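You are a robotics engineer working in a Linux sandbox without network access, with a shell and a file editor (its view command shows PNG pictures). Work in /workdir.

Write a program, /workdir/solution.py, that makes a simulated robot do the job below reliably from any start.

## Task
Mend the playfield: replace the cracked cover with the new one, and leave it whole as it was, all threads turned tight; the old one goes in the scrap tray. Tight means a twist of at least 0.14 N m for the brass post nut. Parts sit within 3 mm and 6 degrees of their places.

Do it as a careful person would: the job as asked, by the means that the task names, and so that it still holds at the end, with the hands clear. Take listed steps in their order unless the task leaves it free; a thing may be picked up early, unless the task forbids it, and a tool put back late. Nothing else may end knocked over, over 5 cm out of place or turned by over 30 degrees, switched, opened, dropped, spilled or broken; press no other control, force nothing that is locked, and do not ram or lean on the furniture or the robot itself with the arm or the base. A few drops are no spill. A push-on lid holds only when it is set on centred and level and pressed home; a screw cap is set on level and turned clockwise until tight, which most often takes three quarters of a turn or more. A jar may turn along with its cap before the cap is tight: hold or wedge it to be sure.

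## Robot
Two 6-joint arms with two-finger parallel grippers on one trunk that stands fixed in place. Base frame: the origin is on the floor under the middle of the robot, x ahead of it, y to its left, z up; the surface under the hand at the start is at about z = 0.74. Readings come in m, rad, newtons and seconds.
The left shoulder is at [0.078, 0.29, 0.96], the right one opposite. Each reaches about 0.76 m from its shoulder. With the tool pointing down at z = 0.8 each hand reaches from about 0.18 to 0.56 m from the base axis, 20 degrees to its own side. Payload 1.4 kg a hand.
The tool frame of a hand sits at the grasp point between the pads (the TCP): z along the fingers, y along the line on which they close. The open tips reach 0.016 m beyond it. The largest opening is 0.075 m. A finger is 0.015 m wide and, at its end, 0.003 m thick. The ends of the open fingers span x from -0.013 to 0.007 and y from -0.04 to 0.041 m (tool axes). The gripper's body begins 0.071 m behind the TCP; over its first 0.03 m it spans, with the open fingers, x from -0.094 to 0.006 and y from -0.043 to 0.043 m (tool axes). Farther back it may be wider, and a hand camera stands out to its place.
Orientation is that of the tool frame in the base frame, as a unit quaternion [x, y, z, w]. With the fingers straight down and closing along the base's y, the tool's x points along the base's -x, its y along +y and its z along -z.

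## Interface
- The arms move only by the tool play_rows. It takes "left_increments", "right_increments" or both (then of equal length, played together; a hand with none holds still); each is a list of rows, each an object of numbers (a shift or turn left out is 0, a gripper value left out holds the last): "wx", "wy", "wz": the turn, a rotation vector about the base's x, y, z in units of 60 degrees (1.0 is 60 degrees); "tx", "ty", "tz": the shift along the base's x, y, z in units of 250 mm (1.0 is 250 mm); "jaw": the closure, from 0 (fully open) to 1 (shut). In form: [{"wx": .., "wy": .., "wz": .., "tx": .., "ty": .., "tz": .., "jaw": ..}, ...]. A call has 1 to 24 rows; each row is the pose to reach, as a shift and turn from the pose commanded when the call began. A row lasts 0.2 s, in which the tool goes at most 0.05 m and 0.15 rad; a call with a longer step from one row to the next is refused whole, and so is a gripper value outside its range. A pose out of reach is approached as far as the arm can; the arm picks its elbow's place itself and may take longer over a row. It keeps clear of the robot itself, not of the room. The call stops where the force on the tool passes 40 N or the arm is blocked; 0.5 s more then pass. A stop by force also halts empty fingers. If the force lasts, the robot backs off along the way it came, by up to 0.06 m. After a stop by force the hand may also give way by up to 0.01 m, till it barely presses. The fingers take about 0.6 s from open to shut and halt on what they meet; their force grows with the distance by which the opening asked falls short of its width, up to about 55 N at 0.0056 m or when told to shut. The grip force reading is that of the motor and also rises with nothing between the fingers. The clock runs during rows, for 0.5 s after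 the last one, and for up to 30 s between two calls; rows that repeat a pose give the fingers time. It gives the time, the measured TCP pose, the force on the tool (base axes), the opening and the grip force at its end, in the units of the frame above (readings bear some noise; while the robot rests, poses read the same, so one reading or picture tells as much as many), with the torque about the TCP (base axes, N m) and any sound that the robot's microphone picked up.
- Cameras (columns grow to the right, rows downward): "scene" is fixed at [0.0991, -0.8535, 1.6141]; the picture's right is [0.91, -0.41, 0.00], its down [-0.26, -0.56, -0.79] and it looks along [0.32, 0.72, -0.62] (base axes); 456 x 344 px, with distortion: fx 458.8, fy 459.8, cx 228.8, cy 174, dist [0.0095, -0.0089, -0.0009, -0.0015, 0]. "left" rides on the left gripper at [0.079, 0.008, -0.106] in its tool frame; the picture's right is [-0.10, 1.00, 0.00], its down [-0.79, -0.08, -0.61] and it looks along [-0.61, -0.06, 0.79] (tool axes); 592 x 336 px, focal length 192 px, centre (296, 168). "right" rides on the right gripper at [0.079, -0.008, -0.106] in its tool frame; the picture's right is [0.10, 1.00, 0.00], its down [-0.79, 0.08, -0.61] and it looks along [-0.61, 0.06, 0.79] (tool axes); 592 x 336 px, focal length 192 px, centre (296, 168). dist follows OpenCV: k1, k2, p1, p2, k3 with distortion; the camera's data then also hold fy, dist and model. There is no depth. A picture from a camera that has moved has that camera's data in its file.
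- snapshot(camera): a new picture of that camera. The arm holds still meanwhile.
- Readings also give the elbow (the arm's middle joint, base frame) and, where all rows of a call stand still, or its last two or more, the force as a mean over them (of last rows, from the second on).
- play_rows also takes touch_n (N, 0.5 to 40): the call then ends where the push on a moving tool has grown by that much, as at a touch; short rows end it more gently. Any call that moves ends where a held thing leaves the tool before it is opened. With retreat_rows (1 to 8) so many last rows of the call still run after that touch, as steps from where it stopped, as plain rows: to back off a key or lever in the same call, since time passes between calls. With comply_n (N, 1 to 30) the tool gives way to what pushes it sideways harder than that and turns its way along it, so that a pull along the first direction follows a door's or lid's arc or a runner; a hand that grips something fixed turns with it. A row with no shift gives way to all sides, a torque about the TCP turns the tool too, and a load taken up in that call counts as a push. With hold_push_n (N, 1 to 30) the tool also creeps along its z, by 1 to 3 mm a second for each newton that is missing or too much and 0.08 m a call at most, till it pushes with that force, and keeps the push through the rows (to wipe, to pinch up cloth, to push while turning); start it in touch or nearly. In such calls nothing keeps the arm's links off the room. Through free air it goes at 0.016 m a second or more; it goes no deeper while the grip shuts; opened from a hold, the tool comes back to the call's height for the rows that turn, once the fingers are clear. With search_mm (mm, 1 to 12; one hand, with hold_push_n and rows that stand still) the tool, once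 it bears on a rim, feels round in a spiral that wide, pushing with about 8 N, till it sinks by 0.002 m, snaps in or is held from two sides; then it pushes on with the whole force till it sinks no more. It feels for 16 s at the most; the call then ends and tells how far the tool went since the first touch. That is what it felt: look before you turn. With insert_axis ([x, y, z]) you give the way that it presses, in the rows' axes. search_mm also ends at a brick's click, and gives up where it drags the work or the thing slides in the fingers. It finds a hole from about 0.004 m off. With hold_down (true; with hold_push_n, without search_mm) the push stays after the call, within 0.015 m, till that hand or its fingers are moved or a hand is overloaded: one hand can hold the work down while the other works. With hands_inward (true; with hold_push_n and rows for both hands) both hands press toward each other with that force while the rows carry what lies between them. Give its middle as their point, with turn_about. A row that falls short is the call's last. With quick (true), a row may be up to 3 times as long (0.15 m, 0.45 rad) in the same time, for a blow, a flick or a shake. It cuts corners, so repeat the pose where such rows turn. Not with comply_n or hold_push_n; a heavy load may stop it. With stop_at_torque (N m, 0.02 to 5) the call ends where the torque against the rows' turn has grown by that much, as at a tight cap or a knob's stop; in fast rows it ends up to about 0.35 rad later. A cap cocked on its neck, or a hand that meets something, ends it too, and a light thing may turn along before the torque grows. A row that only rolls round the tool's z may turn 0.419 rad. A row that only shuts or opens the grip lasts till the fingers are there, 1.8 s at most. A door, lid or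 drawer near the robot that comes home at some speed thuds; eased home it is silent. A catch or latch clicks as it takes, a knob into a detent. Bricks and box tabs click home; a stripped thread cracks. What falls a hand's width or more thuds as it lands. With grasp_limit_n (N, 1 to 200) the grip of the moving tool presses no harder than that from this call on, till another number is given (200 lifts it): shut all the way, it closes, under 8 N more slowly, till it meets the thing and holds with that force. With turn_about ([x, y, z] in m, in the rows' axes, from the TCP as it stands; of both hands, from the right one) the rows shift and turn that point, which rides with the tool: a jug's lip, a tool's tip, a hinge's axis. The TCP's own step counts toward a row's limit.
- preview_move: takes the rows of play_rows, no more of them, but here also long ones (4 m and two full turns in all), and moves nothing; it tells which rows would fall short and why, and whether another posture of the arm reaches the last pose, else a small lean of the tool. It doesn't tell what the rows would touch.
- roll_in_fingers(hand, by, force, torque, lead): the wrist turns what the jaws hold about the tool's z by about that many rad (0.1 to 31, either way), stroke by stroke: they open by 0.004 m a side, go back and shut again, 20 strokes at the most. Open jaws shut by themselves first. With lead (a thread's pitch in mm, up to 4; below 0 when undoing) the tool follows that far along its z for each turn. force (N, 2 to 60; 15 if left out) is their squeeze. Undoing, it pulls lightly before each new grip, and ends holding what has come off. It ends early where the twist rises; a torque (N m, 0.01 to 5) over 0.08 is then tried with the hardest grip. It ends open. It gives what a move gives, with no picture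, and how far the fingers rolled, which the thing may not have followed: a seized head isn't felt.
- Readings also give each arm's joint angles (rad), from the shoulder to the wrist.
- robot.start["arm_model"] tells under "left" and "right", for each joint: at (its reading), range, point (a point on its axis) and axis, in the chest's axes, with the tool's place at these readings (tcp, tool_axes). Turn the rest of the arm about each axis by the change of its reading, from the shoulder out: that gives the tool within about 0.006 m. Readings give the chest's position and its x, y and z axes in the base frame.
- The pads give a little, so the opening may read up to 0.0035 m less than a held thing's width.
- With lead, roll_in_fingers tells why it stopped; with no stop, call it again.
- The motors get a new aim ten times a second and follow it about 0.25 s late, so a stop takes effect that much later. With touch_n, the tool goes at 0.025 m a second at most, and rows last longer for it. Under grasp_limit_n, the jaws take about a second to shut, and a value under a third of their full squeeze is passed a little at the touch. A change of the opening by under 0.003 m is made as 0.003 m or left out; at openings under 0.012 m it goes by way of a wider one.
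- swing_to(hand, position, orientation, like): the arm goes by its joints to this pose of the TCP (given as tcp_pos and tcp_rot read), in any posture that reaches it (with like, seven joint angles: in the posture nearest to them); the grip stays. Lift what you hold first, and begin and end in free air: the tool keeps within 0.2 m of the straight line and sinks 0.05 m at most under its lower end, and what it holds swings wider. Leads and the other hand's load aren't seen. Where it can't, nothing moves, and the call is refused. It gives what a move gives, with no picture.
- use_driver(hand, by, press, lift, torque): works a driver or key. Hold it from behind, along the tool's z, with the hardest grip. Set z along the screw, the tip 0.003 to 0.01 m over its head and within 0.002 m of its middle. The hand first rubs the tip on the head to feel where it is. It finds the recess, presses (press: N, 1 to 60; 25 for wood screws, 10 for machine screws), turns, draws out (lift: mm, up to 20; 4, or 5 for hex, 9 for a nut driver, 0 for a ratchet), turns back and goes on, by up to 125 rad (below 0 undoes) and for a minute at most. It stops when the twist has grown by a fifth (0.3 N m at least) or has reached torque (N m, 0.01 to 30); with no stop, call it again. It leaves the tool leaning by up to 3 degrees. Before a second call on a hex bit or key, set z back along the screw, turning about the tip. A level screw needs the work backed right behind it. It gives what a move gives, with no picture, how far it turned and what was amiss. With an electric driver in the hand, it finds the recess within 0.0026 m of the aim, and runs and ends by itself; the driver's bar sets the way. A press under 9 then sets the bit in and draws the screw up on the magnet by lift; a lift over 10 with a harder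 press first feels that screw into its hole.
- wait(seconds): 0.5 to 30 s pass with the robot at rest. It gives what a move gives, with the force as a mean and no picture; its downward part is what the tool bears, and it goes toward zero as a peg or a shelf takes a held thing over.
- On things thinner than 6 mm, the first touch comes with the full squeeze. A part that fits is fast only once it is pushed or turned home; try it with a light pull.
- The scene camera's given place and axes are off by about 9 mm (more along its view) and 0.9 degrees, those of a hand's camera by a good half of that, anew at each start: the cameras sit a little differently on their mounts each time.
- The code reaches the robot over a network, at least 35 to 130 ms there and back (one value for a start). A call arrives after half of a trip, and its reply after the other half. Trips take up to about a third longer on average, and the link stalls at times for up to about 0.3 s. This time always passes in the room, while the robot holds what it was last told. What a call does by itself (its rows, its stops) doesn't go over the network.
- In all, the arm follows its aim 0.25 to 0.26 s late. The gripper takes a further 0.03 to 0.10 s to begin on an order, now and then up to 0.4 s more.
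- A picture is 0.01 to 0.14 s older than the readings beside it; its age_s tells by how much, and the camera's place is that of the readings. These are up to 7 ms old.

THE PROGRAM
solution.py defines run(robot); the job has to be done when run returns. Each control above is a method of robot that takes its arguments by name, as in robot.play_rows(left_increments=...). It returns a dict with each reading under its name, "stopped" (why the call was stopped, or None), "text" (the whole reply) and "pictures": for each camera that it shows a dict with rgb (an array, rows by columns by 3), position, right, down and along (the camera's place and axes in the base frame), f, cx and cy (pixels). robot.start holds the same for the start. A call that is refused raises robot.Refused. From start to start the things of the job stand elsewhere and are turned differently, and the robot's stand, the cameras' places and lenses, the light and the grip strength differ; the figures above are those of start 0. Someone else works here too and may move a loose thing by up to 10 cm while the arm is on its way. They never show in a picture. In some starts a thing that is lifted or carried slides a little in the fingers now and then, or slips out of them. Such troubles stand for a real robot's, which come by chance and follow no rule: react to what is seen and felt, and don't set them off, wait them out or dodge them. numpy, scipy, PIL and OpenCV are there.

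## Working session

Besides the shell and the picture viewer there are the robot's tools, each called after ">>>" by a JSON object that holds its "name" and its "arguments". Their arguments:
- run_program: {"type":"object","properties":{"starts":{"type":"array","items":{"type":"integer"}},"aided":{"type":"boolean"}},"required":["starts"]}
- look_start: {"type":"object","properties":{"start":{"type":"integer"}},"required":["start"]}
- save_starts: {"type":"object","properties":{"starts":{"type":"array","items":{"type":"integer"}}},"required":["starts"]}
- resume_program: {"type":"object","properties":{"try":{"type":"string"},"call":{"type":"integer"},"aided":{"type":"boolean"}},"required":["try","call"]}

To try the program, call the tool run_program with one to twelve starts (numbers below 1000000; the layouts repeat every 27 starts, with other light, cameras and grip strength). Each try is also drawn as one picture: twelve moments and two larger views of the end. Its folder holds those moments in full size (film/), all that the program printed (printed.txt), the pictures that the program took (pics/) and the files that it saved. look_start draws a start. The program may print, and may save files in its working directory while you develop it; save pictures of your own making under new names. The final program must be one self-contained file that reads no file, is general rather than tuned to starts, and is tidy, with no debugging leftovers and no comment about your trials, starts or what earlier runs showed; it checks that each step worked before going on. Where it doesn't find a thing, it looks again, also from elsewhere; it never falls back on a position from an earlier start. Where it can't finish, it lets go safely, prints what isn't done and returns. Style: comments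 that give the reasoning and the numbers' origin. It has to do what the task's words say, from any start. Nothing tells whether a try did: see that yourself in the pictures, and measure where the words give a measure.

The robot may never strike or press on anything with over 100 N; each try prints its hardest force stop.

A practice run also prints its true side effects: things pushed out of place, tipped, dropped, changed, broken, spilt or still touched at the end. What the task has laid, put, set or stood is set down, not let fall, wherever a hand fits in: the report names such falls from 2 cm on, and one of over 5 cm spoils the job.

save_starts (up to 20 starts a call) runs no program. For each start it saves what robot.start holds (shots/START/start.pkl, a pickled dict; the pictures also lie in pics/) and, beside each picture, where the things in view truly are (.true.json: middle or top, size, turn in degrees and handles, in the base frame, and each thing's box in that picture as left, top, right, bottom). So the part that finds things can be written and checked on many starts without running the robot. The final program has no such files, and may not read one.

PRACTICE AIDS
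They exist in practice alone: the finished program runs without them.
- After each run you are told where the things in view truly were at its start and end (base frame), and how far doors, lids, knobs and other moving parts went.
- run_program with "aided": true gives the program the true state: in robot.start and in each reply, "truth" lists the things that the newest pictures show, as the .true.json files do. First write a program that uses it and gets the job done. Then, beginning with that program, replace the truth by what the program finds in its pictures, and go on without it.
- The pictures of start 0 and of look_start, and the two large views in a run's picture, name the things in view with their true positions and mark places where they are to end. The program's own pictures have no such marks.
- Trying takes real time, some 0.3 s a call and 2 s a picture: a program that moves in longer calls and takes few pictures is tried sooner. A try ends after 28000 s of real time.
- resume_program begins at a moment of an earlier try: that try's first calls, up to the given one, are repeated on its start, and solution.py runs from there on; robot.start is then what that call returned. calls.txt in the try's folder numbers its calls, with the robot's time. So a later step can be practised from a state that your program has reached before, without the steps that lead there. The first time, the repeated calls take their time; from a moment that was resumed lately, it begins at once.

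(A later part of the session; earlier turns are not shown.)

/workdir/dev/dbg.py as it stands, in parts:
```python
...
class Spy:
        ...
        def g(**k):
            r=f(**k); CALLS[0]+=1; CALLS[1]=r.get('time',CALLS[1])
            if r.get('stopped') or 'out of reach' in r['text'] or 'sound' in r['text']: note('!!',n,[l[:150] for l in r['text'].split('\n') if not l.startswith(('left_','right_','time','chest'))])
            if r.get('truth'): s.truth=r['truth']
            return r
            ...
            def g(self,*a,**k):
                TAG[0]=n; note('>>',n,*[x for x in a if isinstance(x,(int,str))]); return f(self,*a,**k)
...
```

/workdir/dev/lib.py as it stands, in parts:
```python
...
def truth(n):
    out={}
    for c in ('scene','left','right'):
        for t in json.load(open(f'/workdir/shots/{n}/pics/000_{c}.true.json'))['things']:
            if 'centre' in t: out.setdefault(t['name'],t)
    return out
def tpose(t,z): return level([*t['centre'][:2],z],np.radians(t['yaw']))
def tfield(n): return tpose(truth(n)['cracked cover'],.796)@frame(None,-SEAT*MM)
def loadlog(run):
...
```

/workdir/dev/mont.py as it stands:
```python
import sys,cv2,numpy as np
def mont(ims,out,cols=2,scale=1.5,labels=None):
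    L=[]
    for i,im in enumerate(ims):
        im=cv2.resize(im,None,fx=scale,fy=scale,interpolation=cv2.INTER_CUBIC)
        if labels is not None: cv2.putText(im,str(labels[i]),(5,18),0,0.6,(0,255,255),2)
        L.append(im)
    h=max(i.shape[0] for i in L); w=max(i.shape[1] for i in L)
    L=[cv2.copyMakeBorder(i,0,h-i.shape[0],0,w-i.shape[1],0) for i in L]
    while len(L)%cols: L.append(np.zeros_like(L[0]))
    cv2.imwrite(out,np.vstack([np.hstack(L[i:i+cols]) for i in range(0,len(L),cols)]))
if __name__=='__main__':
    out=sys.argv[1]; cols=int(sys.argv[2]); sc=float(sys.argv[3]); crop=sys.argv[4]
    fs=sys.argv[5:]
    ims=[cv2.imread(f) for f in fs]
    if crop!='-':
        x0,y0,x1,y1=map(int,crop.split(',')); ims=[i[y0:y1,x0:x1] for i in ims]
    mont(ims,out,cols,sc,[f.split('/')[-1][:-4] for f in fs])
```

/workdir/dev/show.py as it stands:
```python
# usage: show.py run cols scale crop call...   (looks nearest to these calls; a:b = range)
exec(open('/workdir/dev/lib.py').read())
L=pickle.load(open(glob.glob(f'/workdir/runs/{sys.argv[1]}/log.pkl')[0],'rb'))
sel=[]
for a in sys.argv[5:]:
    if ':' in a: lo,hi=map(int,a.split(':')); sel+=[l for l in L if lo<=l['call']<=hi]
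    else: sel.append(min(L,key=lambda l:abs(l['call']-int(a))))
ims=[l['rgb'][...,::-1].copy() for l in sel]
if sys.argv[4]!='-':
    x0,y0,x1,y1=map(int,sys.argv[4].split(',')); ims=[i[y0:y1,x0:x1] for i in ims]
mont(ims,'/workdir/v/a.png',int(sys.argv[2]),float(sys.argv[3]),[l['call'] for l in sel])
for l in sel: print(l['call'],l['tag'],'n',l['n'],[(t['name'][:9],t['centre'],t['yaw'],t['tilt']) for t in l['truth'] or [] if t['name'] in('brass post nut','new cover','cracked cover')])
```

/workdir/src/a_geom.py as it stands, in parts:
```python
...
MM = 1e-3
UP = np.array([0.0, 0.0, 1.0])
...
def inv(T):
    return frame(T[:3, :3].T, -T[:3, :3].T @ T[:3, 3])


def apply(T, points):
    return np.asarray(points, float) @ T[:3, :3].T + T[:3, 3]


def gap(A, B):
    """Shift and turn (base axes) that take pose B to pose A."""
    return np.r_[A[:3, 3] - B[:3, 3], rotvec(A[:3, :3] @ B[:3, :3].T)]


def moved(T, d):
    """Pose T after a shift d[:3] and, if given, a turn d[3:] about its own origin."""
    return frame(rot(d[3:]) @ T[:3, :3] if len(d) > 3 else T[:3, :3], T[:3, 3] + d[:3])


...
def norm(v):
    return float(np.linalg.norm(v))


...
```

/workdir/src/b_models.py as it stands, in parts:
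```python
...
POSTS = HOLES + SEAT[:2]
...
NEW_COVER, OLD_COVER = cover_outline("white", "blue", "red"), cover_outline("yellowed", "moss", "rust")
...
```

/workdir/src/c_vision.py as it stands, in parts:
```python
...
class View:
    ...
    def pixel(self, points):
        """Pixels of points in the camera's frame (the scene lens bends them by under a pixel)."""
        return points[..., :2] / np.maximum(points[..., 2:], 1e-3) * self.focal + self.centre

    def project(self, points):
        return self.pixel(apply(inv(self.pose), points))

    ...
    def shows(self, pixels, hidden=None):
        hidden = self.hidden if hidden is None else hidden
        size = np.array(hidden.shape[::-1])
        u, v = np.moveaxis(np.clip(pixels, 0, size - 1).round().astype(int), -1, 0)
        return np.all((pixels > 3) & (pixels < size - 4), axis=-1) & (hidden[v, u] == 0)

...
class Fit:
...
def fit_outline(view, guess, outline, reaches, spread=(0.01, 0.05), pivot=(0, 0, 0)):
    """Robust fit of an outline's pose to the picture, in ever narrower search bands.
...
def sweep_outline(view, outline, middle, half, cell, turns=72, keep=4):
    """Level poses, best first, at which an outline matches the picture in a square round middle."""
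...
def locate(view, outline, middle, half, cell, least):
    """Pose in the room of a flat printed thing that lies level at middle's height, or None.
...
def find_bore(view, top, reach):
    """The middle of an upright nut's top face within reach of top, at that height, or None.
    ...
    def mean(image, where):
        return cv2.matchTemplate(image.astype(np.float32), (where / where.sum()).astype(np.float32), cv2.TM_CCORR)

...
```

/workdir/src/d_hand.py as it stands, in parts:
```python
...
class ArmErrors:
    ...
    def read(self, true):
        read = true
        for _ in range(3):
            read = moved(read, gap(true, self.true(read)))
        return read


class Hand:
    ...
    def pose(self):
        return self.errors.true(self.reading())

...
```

View /workdir/start0/pics/000_scene.png

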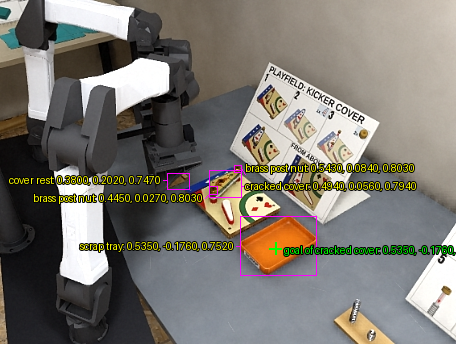

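```bash
cd /workdir && head -n 45 runs/013_start0/printed.txt | cut -c1-220; python3 dev/show.py 013_start0 3 0.75 - 4 8 55 119 136 144 157 166 177 180 182 240 | cut -c1-100
```

```text
[0 t0] >> survey
[3 t8] >> unscrew 2
[3 t8] wrench [  10. -135.   65.]
  pull 1.1(-0.09)  pull 1.2(-0.07)  pull 0.8(-0.07)  pull 1.2(-0.07)  pull 0.8(-0.09)  pull 0.4(-0.06)  pull 0.9(-0.07)  pull 1.4(-0.08)  pull 1.0(-0.07)  pull 1.2(-0.08)  pull 11.4(-0.05)
[52 t132] parked [4.6 1.6 7. ] 0.817913
[52 t132] >> unscrew 0
[52 t132] wrench [ 30.  -93.8  46.2]
  pull 1.0(-0.08)  pull 1.5(-0.08)  pull 1.0(-0.06)  pull 1.5(-0.08)  pull 1.2(-0.08)  pull 1.1(-0.08)  pull 1.4(-0.06)  pull 1.3(-0.08)  pull 1.4(-0.03)  pull 0.9(-0.09)  pull 1.3(-0.08)  pull 1.3(-0.05)  pull 1.9(-0.08
[114 t280] parked [4.1 0.3 7. ] 0.8084844
[114 t280] >> scrap_old_cover
[115 t285] lean 20.000
[117 t288] tray [197.3  -7.3 -20. ]
[119 t290] tray [188.9  -7.4 -20. ]
[132 t301] gripped 0.049
[136 t306] tray [200.5  -0.9 -20. ]
[142 t315] >> fit_new_cover
[144 t318] lean 10.000 [393.9 197.1 756.1]
[146 t322]   cover fit (159, 0.99)
[146 t322] cover [394.4 197.1 755.6] 0.398 [-0.9  0.5 -2.4]
[148 t324]   cover fit (159, 0.99)
[148 t324] cover [390.6 198.3 758.4] 0.141 [-1.  -0.6 -1.6]
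[150 t325]   cover fit (159, 0.99)
[150 t325] cover [390.5 198.5 758.1] 0.248 [ 0.8 -1.1 -3.5]
[151 t328] gripped 0.044
[153 t329]   cover fit (153, 0.99)
[155 t332]   cover fit (145, 0.94)
[155 t332] error [-0.1  0.5 -7.7] [0.4 0.2 0.1]
[157 t333]   cover fit (147, 0.95)
[157 t333] error [ 0.7  0.1 -0.5] [ 0.2 -0.2  0. ]
[159 t335]   cover fit (145, 0.94)
[159 t335] down [ 0.5  0.1 -9.5] [ 0.3 -0.   0.1] [-2.1  1.4  0.9]
[161 t337]   cover fit (143, 0.92)
[161 t337] down [0.2 0.2 0.8] [ 0.2 -0.1  0.1] [-1.3  0.8  2.8]
[164 t340]   cover fit (150, 0.94)
[164 t340] seated [0.3 0.4 0.7] [0.5 0.1 0.1]
[164 t340] >> screw_on 0
[164 t340] wrench [ 25.  -93.8  36.2]
[166 t343] nut [-0.7 -1.   0. ] 0.81323886
[168 t344] nut [0.6 1.1 0. ] 0.8200629
[177 t351] held [ 4.1 -2.1 18.9] 0.84446317 0.019
[180 t355] held over stud [-0.2 -0.5  7. ] 0.85932046
[182 t358] sunk to 9.972 [-4.7  2.4  8.2]
  pull 1.1(0.09)[235 t492] twist 0.272 0.052
[238 t494] >> screw_on 2
[238 t494] wrench [  10. -135.   65.]
3 survey n 335 [('new cover', [0.388, 0.198, 0.755], -79.0, 0), ('brass pos', [0.543, 0.084, 0.803],
7 unscrew n 294 [('new cover', [0.388, 0.198, 0.755], -79.0, 0), ('brass pos', [0.543, 0.084, 0.803]
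54 unscrew n 193 [('new cover', [0.388, 0.198, 0.755], -79.0, 0), ('brass pos', [0.543, 0.084, 0.803
119 scrap_old_cover n 389 [('new cover', [0.388, 0.198, 0.755], -79.0, 0), ('brass pos', [0.386, -0.
136 scrap_old_cover n 183 [('new cover', [0.388, 0.198, 0.755], -79.0, 0), ('brass pos', [0.386, -0.
144 fit_new_cover n 251 [('new cover', [0.388, 0.198, 0.755], -79.0, 0), ('brass pos', [0.386, -0.04
157 fit_new_cover n 330 [('new cover', [0.493, 0.055, 0.814], -78.0, 0), ('brass pos', [0.386, -0.04
166 screw_on n 253 [('new cover', [0.494, 0.055, 0.794], -78.0, 0), ('brass pos', [0.386, -0.048, 0.
177 screw_on n 155 [('new cover', [0.494, 0.055, 0.794], -78.0, 0), ('brass pos', [0.385, -0.047, 0.
180 screw_on n 233 [('new cover', [0.494, 0.055, 0.794], -78.0, 0), ('brass pos', [0.539, 0.084, 0.8
182 screw_on n 236 [('new cover', [0.494, 0.055, 0.794], -78.0, 0), ('brass pos', [0.539, 0.084, 0.8
240 screw_on n 260 [('new cover', [0.493, 0.055, 0.794], -78.0, 0), ('brass pos', [0.543, 0.084, 0.8
```

View /workdir/v/a.png

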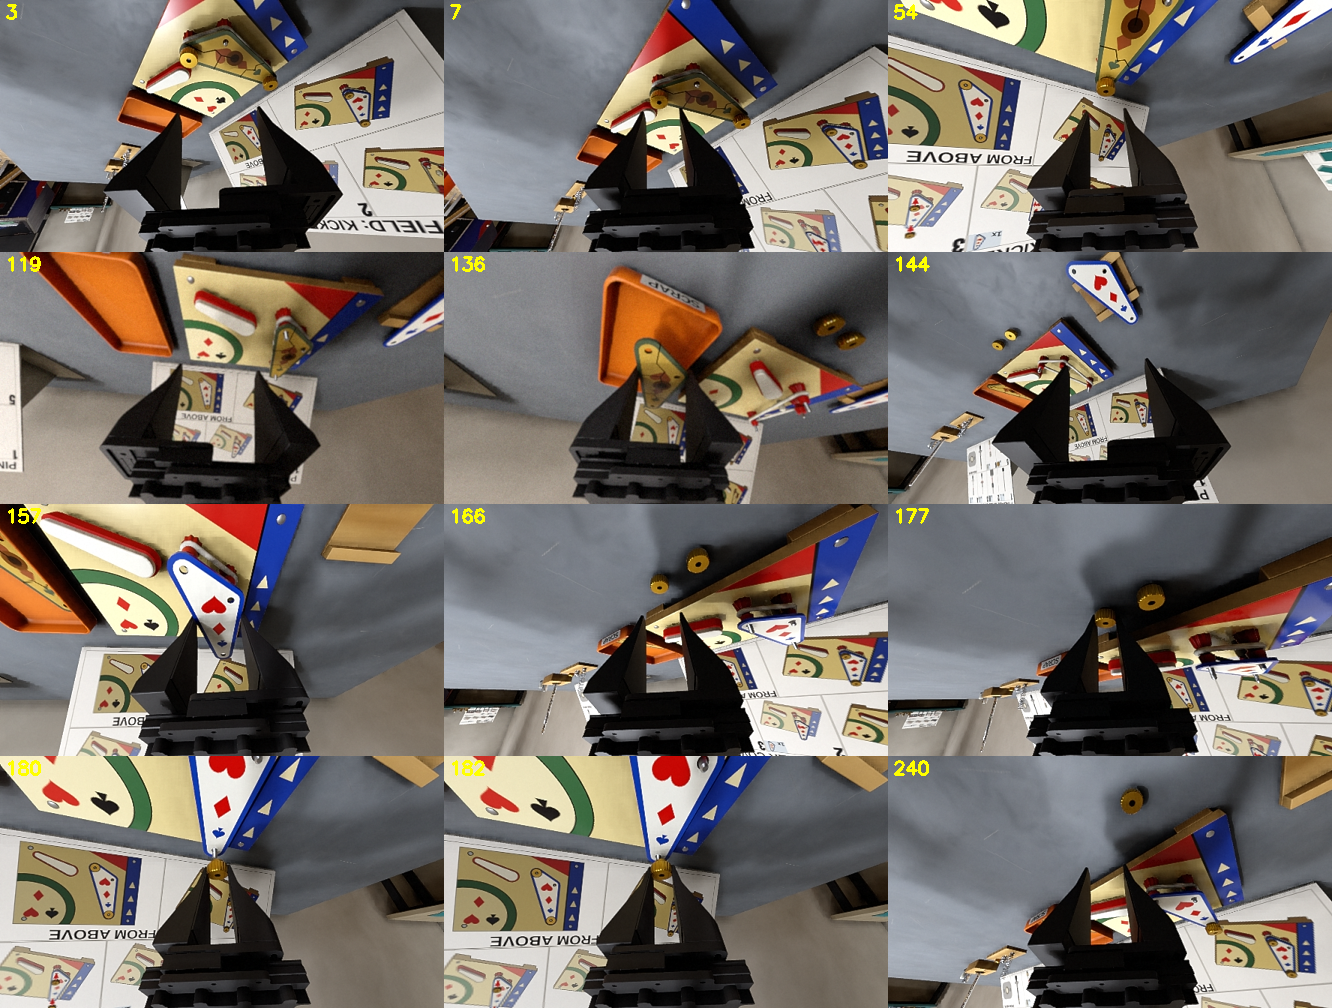

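```bash
cd /workdir && cat > dev/t4.py <<'E'
exec(open('/workdir/dev/lib.py').read())
import collections
D=collections.defaultdict(list)
for n in range(27):
    F=tfield(n)
    for k,t in truth(n).items():
        D[k].append(np.r_[apply(inv(F),t['centre'])/MM,t['yaw']+78,np.array(t['size'])/MM])
for k,v in D.items():
    v=np.array(v); print(k,len(v),v.min(0)[:4],v.max(0)[:4],v[0][4:])
for run in ('013_start0','013_start10'):
    L=loadlog(run); last=None
    for l in L:
        cur=[tuple((apply(inv(l['field']),c)/MM).round().astype(int).tolist())+(t,) for c,t,y in l['nuts']]
        s=str(sorted((round(c[0]/8),round(c[1]/8),round(c[2]/8)) for c in cur))
        if s!=last and l['call']>160: print(run,l['call'],l['tag'],cur,(apply(inv(l['field']),l['tool'][:3,3])/MM))
        last=s
E
python3 dev/t4.py; grep -n "left the tool" -B3 -A3 runs/013_start10/printed.txt | cut -c1-330
```

```text
new cover 27 [-231.  -140.1   -9.   -39. ] [-174.    73.7   -9.    39. ] [ 59. 131.   3.]
brass post nut 27 [-53.2  59.8  39.    0. ] [-52.   60.7  39.    0. ] [20. 20. 14.]
cracked cover 27 [-35.   6.  30.   0.] [-35.   6.  30.   0.] [ 59. 131.   3.]
cover rest 27 [-238.4 -148.3  -17.   -39. ] [-175.1   64.7  -17.    39. ] [80. 72. 14.]
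scrap tray 27 [199.5  -2.1 -12.    0. ] [200.7  -0.9 -12.    0. ] [110. 170.  25.]
playfield leaflet 18 [  1.  242.5 109.    0. ] [  2.  243.7 109.    0. ] [420. 193. 265.]
long shooter spring 8 [459.7 -18.6  20.    0. ] [460.7 -18.4  20.    0. ] [14. 14. 67.]
013_start0 177 screw_on [(43, -122, -17, 0), (-1, -120, -17, 0)] [  41.2 -121.    -5.1]
013_start0 180 screw_on [(-53, 56, 57, 0), (-1, -120, -17, 0)] [-53.7  55.9  68.8]
013_start0 182 screw_on [(-53, 56, 49, 0), (-1, -120, -17, 0)] [-53.9  55.5  60.8]
013_start0 238 screw_on [(-52, 60, 39, 0), (-1, -120, -17, 0)] [-56.2  57.4  87.8]
013_start0 240 screw_on [(-52, 60, 39, 0), (-50, -141, -17, 0)] [  -0.3 -120.2   38.5]
013_start10 177 screw_on [(56, -116, -17, 0), (-2, -121, -17, 0)] [  57.4 -115.7   -3.7]
013_start10 180 screw_on [(-48, 54, 55, 0), (-2, -121, -17, 0)] [-49.2  52.7  69. ]
013_start10 182 screw_on [(-49, 52, 45, 3), (-2, -121, -17, 0)] [-49.4  51.9  58.4]
6-[50 t132] >> unscrew 0
7-[50 t132] wrench [ 30.  -83.7  56.3]
8-  pull 1.6(-0.10)  pull 1.3(-0.08)  pull 1.2(-0.08)  pull 1.2(-0.06)  pull 1.1(-0.10)  pull 1.0(-0.05)  pull 1.5(-0.06)  pull 1.1(-0.07)  pull 1.7(-0.09)  pull 1.5(-0.10)  pull 1.1(-0.09)  pull 1.3(-0.06)  pull 1.4(-0.07)  pull 0.8(-0.01)  pull 0.9(-0.09)  pull 10.7(-0.04)
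9:[107 t279] !! play_rows ["left joints allow a turn about the tool's z of: [2.443, -1.745]", 'stopped in row 15 (left hand): the held thing left the tool; the commanded pose is now the measured one']
10-[112 t283] parked [ 13.2 -11.8   7. ] 0.77331686
11-[112 t283] >> scrap_old_cover
12-[113 t287] lean 40.000
```

```bash
cd /workdir && cat > dev/t5.py <<'E'
exec(open('/workdir/dev/lib.py').read())
import time
ims=[]
for run in ('013_start0','013_start10'):
    L=loadlog(run)
    for l in L:
        v=l['view']
        if l['tag']=='scrap_old_cover':
            t=[t for t in l['truth'] if t['name']=='cracked cover']
            if not t: continue
            t=t[0]; T=l['W']@tpose(t,t['foot_top_z'][1]); g=inv(v.pose)@moved(T,np.array([2,-2,1])*MM)
            f=fit_outline(v,g,OLD_COVER,(8,4,2,2),(4*MM,.05),g[:3,3])
            t0=time.time(); lo=locate(v,OLD_COVER,T[:3,3]+[.02,.03,0],.12,1.6*MM,30)
            print(run,l['call'],t['tilt'],f and (f.count,round(f.share,2),gap(v.pose@f.pose,T)[:3]/MM,np.degrees(gap(v.pose@f.pose,T)[3:])),'loc',lo is not None and gap(lo,T)[:3]/MM,'%.1fs'%(time.time()-t0))
            if f:
                im=cv2.resize(l['rgb'][...,::-1],None,fx=3,fy=3,interpolation=cv2.INTER_CUBIC); P=v.pixel(apply(f.pose,OLD_COVER.points))
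                for p in P: cv2.circle(im,tuple(((p+.5)*3-.5).round().astype(int).tolist()),1,(255,255,0),-1)
                c=(P.mean(0)*3).astype(int); im=cv2.copyMakeBorder(im,200,200,200,200,0); ims.append(im[c[1]:c[1]+400,c[0]+50:c[0]+350])
        if l['tag'] in('unscrew','screw_on','fit_new_cover') and l['n']>100:
            out=[]
            for post in (0,2):
                foot=apply(l['field'],np.r_[POSTS[post],32]*MM)
                top=foot+.0164*UP
                if not v.shows(v.project(top)) or norm(top-v.pose[:3,3])>.2: continue
                b=find_bore(v,top,8*MM); tr=[(c[2]-.803)/MM for c,_,_ in l['nuts'] if norm(c[:2]-foot[:2])<.006]
                if b is None: out.append((post,None,np.round(tr,0).tolist())); continue
                ray=b-v.pose[:3,3]; s=(foot-b)[:2]@ray[:2]/(ray[:2]@ray[:2]); p=b+s*ray
                out.append((post,round((p[2]-.81)/MM,1),round(norm((p-foot)[:2])/MM,1),round(float(find_bore.c),1),np.round(tr,0).tolist()))
            if out: print('   ',l['call'],[tuple(map(lambda x: float(x) if isinstance(x,np.floating) else x,o)) for o in out])
mont(ims,'/workdir/v/a.png',6,.75)
E
python3 dev/t5.py
```

```text
    5 [(2, 0.1, 0.7, 0.5, [0.0])]
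    7 [(2, -1.7, 0.1, 1.5, [0.0])]
    9 [(2, -0.5, 0.1, 1.2, [0.0])]
    11 [(2, -0.9, 0.1, 1.5, [0.0])]
    13 [(2, -0.8, 0.1, 1.6, [0.0])]
    54 [(0, -0.7, 0.0, 1.2, [0.0])]
    56 [(0, -0.5, 0.2, 1.3, [0.0]), (2, None, [])]
    58 [(0, -1.2, 0.9, 1.4, [0.0])]
    60 [(0, -1.0, 0.7, 1.1, [0.0])]
    110 [(2, None, [])]
    114 [(2, None, [])]
013_start0 117 0 (126, 0.79, array([-0.1, -0.4, -0.8]), array([0.8, 0.3, 0.4])) loc [ 0.1  0.3 -1.3] 0.9s
013_start0 119 0 (122, 0.76, array([-0.6, -0.8, -0.5]), array([0.5, 0.2, 0.4])) loc [-0.5 -0.7 -0.6] 0.8s
013_start0 121 0 (133, 0.83, array([-0.1, -0.2, -0.6]), array([ 0.2,  0.1, -0. ])) loc [-0.  -0.2 -0.6] 0.8s
013_start0 123 0 (123, 0.77, array([-0.2, -0.3, -0.6]), array([ 0. ,  0.2, -0. ])) loc [-0.2 -0.3 -0.6] 0.8s
013_start0 125 0 (120, 0.75, array([ 0. , -0.1, -0.7]), array([-0.2, -0.1, -0.1])) loc [ 0.  -0.1 -0.7] 0.8s
013_start0 127 0 (119, 0.74, array([-0.1, -0.2, -0.6]), array([-0.1,  0.1,  0.1])) loc [-0.1 -0.2 -0.6] 0.9s
013_start0 130 0 (118, 0.74, array([-0.1, -0.2, -0.7]), array([-0.1,  0.1, -0. ])) loc [-0.1 -0.2 -0.7] 0.9s
013_start0 132 0 (106, 0.7, array([-0. ,  0.4, -0.5]), array([-0.1,  0.2,  0. ])) loc [-0.1  0.4 -0.5] 0.9s
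013_start0 134 0 (108, 0.71, array([-0.1,  0.3, -1.4]), array([-0.1,  0.3, -0. ])) loc [-0.1  0.3 -1.4] 0.9s
013_start0 136 0 (109, 0.72, array([ 2.3,  1.2, -1.9]), array([-0.1,  0.4, -0.2])) loc [ 2.3  1.2 -1.9] 0.9s
013_start0 138 0 (90, 0.59, array([ 1.4,  1. , -2. ]), array([0.1, 0.2, 0.7])) loc False 0.9s
013_start0 141 0 (106, 0.66, array([ 0.8,  0.6, -1.2]), array([-0.1,  0.4,  0. ])) loc False 0.9s
    161 [(0, None, [])]
    164 [(0, None, []), (2, None, [])]
    166 [(2, None, [])]
    168 [(2, None, [])]
    170 [(2, None, [])]
    172 [(2, None, [])]
    174 [(2, None, [])]
    180 [(0, None, [18.0])]
    182 [(0, 7.3, 2.4, 1.3, [10.0])]
    238 [(0, -0.5, 0.3, 1.5, [0.0]), (2, None, [])]
    254 [(2, None, [])]
    256 [(2, None, [])]
    258 [(2, None, [])]
    261 [(2, None, [])]
    303 [(2, None, [])]
    5 [(2, -0.9, 0.0, 0.5, [0.0])]
    7 [(2, -1.1, 0.0, 1.4, [0.0])]
    9 [(2, -1.6, 0.1, 0.4, [0.0])]
    11 [(2, -1.0, 0.3, 1.3, [0.0])]
    52 [(0, -0.4, 0.2, 1.1, [0.0])]
    54 [(0, -0.6, 0.2, 1.1, [0.0]), (2, None, [])]
    56 [(0, -1.0, 0.5, 1.1, [0.0])]
    58 [(0, -0.9, 0.5, 0.8, [0.0])]
    108 [(2, None, [])]
    112 [(2, None, [])]
013_start10 115 0 (133, 0.83, array([ 0.1,  0. , -0.6]), array([0.2, 0.1, 0.1])) loc [ 0.2  0.5 -0.9] 0.8s
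013_start10 117 0 (125, 0.82, array([ 0.1,  0.3, -0.8]), array([ 0.3, -0.1,  0. ])) loc [ 0.2  0.4 -0.9] 0.8s
013_start10 119 0 (120, 0.75, array([ 0.2,  0.4, -0.9]), array([ 0.1,  0. , -0. ])) loc [ 0.2  0.4 -0.9] 0.8s
013_start10 121 0 (118, 0.74, array([ 0.3,  0.5, -0.9]), array([ 0.1, -0. , -0. ])) loc [ 0.3  0.5 -0.9] 0.8s
013_start10 123 0 (119, 0.74, array([ 0.5,  0.6, -1. ]), array([ 0.1, -0.1, -0. ])) loc [ 0.4  0.6 -1. ] 0.9s
013_start10 125 0 (108, 0.68, array([ 0.7,  0.7, -1.1]), array([ 0.1, -0.1, -0.1])) loc [ 0.6  0.7 -1. ] 0.9s
013_start10 128 0 (86, 0.54, array([ 0.7,  0.7, -1.1]), array([ 0.1,  0.1, -0.1])) loc [ 0.6  0.7 -1.1] 0.8s
013_start10 130 0 (109, 0.68, array([ 0.7,  0.7, -1. ]), array([ 0.2, -0.1, -0.1])) loc [ 0.6  0.7 -1. ] 0.8s
013_start10 132 0 (87, 0.54, array([ 1. ,  0.9, -1.1]), array([ 0.1, -0.1, -0.1])) loc [ 0.8  0.8 -1.1] 0.8s
013_start10 135 1 (86, 0.57, array([ 0.4,  0.8, -1.3]), array([ 0.1,  0.4, -0. ])) loc [ 0.4  0.8 -1.3] 0.9s
013_start10 137 1 (74, 0.49, array([-0.1,  0.3, -2. ]), array([ 0.1,  1.2, -0. ])) loc False 0.9s
013_start10 139 11 (33, 0.23, array([-2.9,  3.8, -3.6]), array([-4.7,  2.2,  2.9])) loc False 0.9s
013_start10 141 4 (91, 0.59, array([ 1.6,  1.3, -6.7]), array([-1.6,  3.9,  0.3])) loc False 0.9s
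013_start10 144 0 (117, 0.73, array([ 1.7,  0.5, -1.4]), array([-0.1, -0.1,  0.1])) loc False 0.9s
    164 [(0, None, [])]
    167 [(2, None, [])]
    169 [(2, None, [])]
    171 [(2, None, [])]
    173 [(2, None, [])]
    175 [(2, None, [])]
    177 [(2, None, [])]
    180 [(0, None, [])]
    182 [(0, 1.3, 3.1, 1.2, [])]
```

View /workdir/v/a.png

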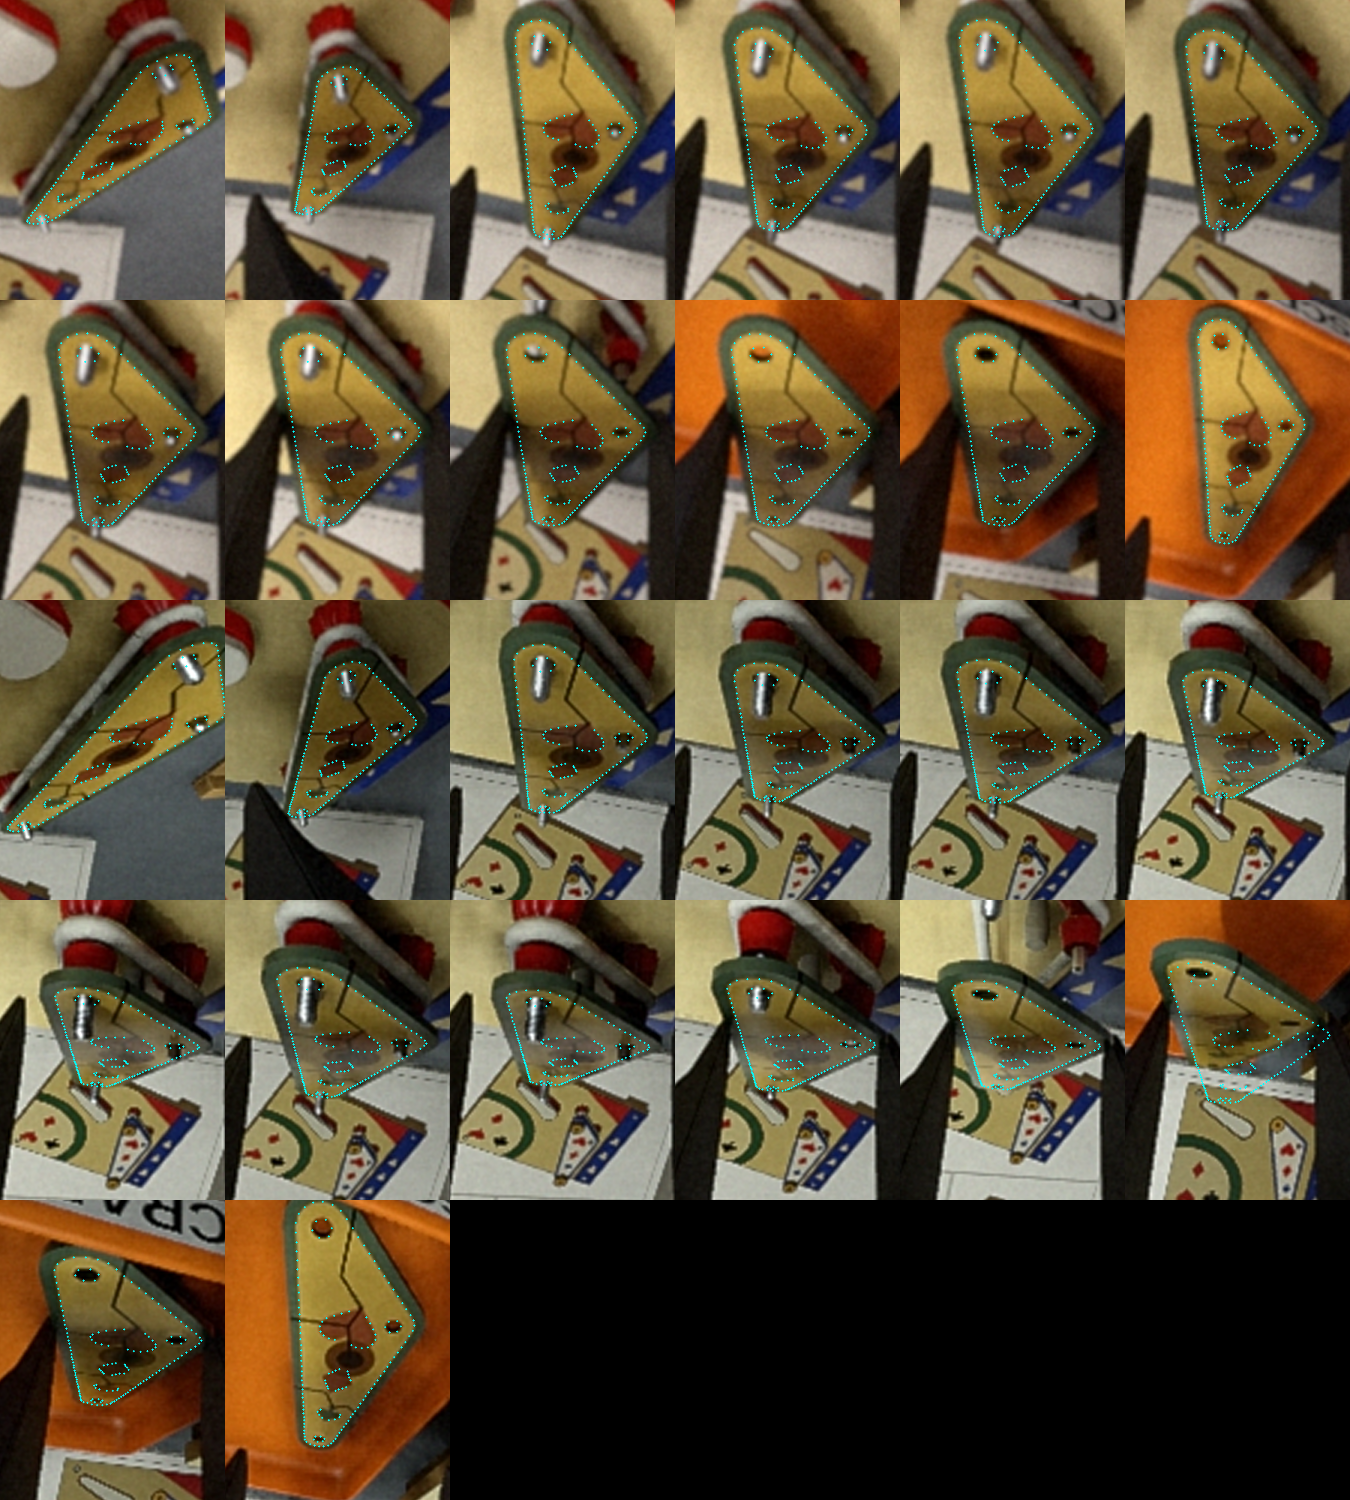

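```bash
cd /workdir && cat > dev/t6.py <<'E'
exec(open('/workdir/dev/lib.py').read())
import time
for run,calls in (('013_start0',(117,138,141)),('013_start10',(115,137,141,144))):
    L=loadlog(run)
    for l in L:
        if l['call'] not in calls: continue
        v=l['view']; t=[t for t in l['truth'] if t['name']=='cracked cover'][0]; T=l['W']@tpose(t,t['foot_top_z'][1])
        out=[]
        for cell in (1.6,1.2,.9):
            t0=time.time(); P=sweep_outline(v,OLD_COVER,T[:3,3]+[.02,.03,0.003],.12,cell*MM,keep=12)
            out.append(([k for k,p in enumerate(P) if norm(gap(p,T)[:2])<.008 and abs(gap(p,T)[5])<.15],round(time.time()-t0,1)))
        print(run,l['call'],out)
E
python3 dev/t6.py; grep -n "cracked\|old" runs/013_start10/printed.txt | head -5
```

```text
013_start0 117 [([0], 0.9), ([0], 1.2), ([0], 2.0)]
013_start0 138 [([], 0.9), ([4], 1.4), ([6], 2.4)]
013_start0 141 [([], 0.8), ([], 1.3), ([1], 1.9)]
013_start10 115 [([0], 0.8), ([0], 1.3), ([0], 1.9)]
013_start10 137 [([], 0.9), ([], 1.2), ([], 1.8)]
013_start10 141 [([], 0.8), ([], 1.3), ([], 2.0)]
013_start10 144 [([], 0.8), ([11], 1.4), ([0], 1.9)]
11:[112 t283] >> scrap_old_cover
```

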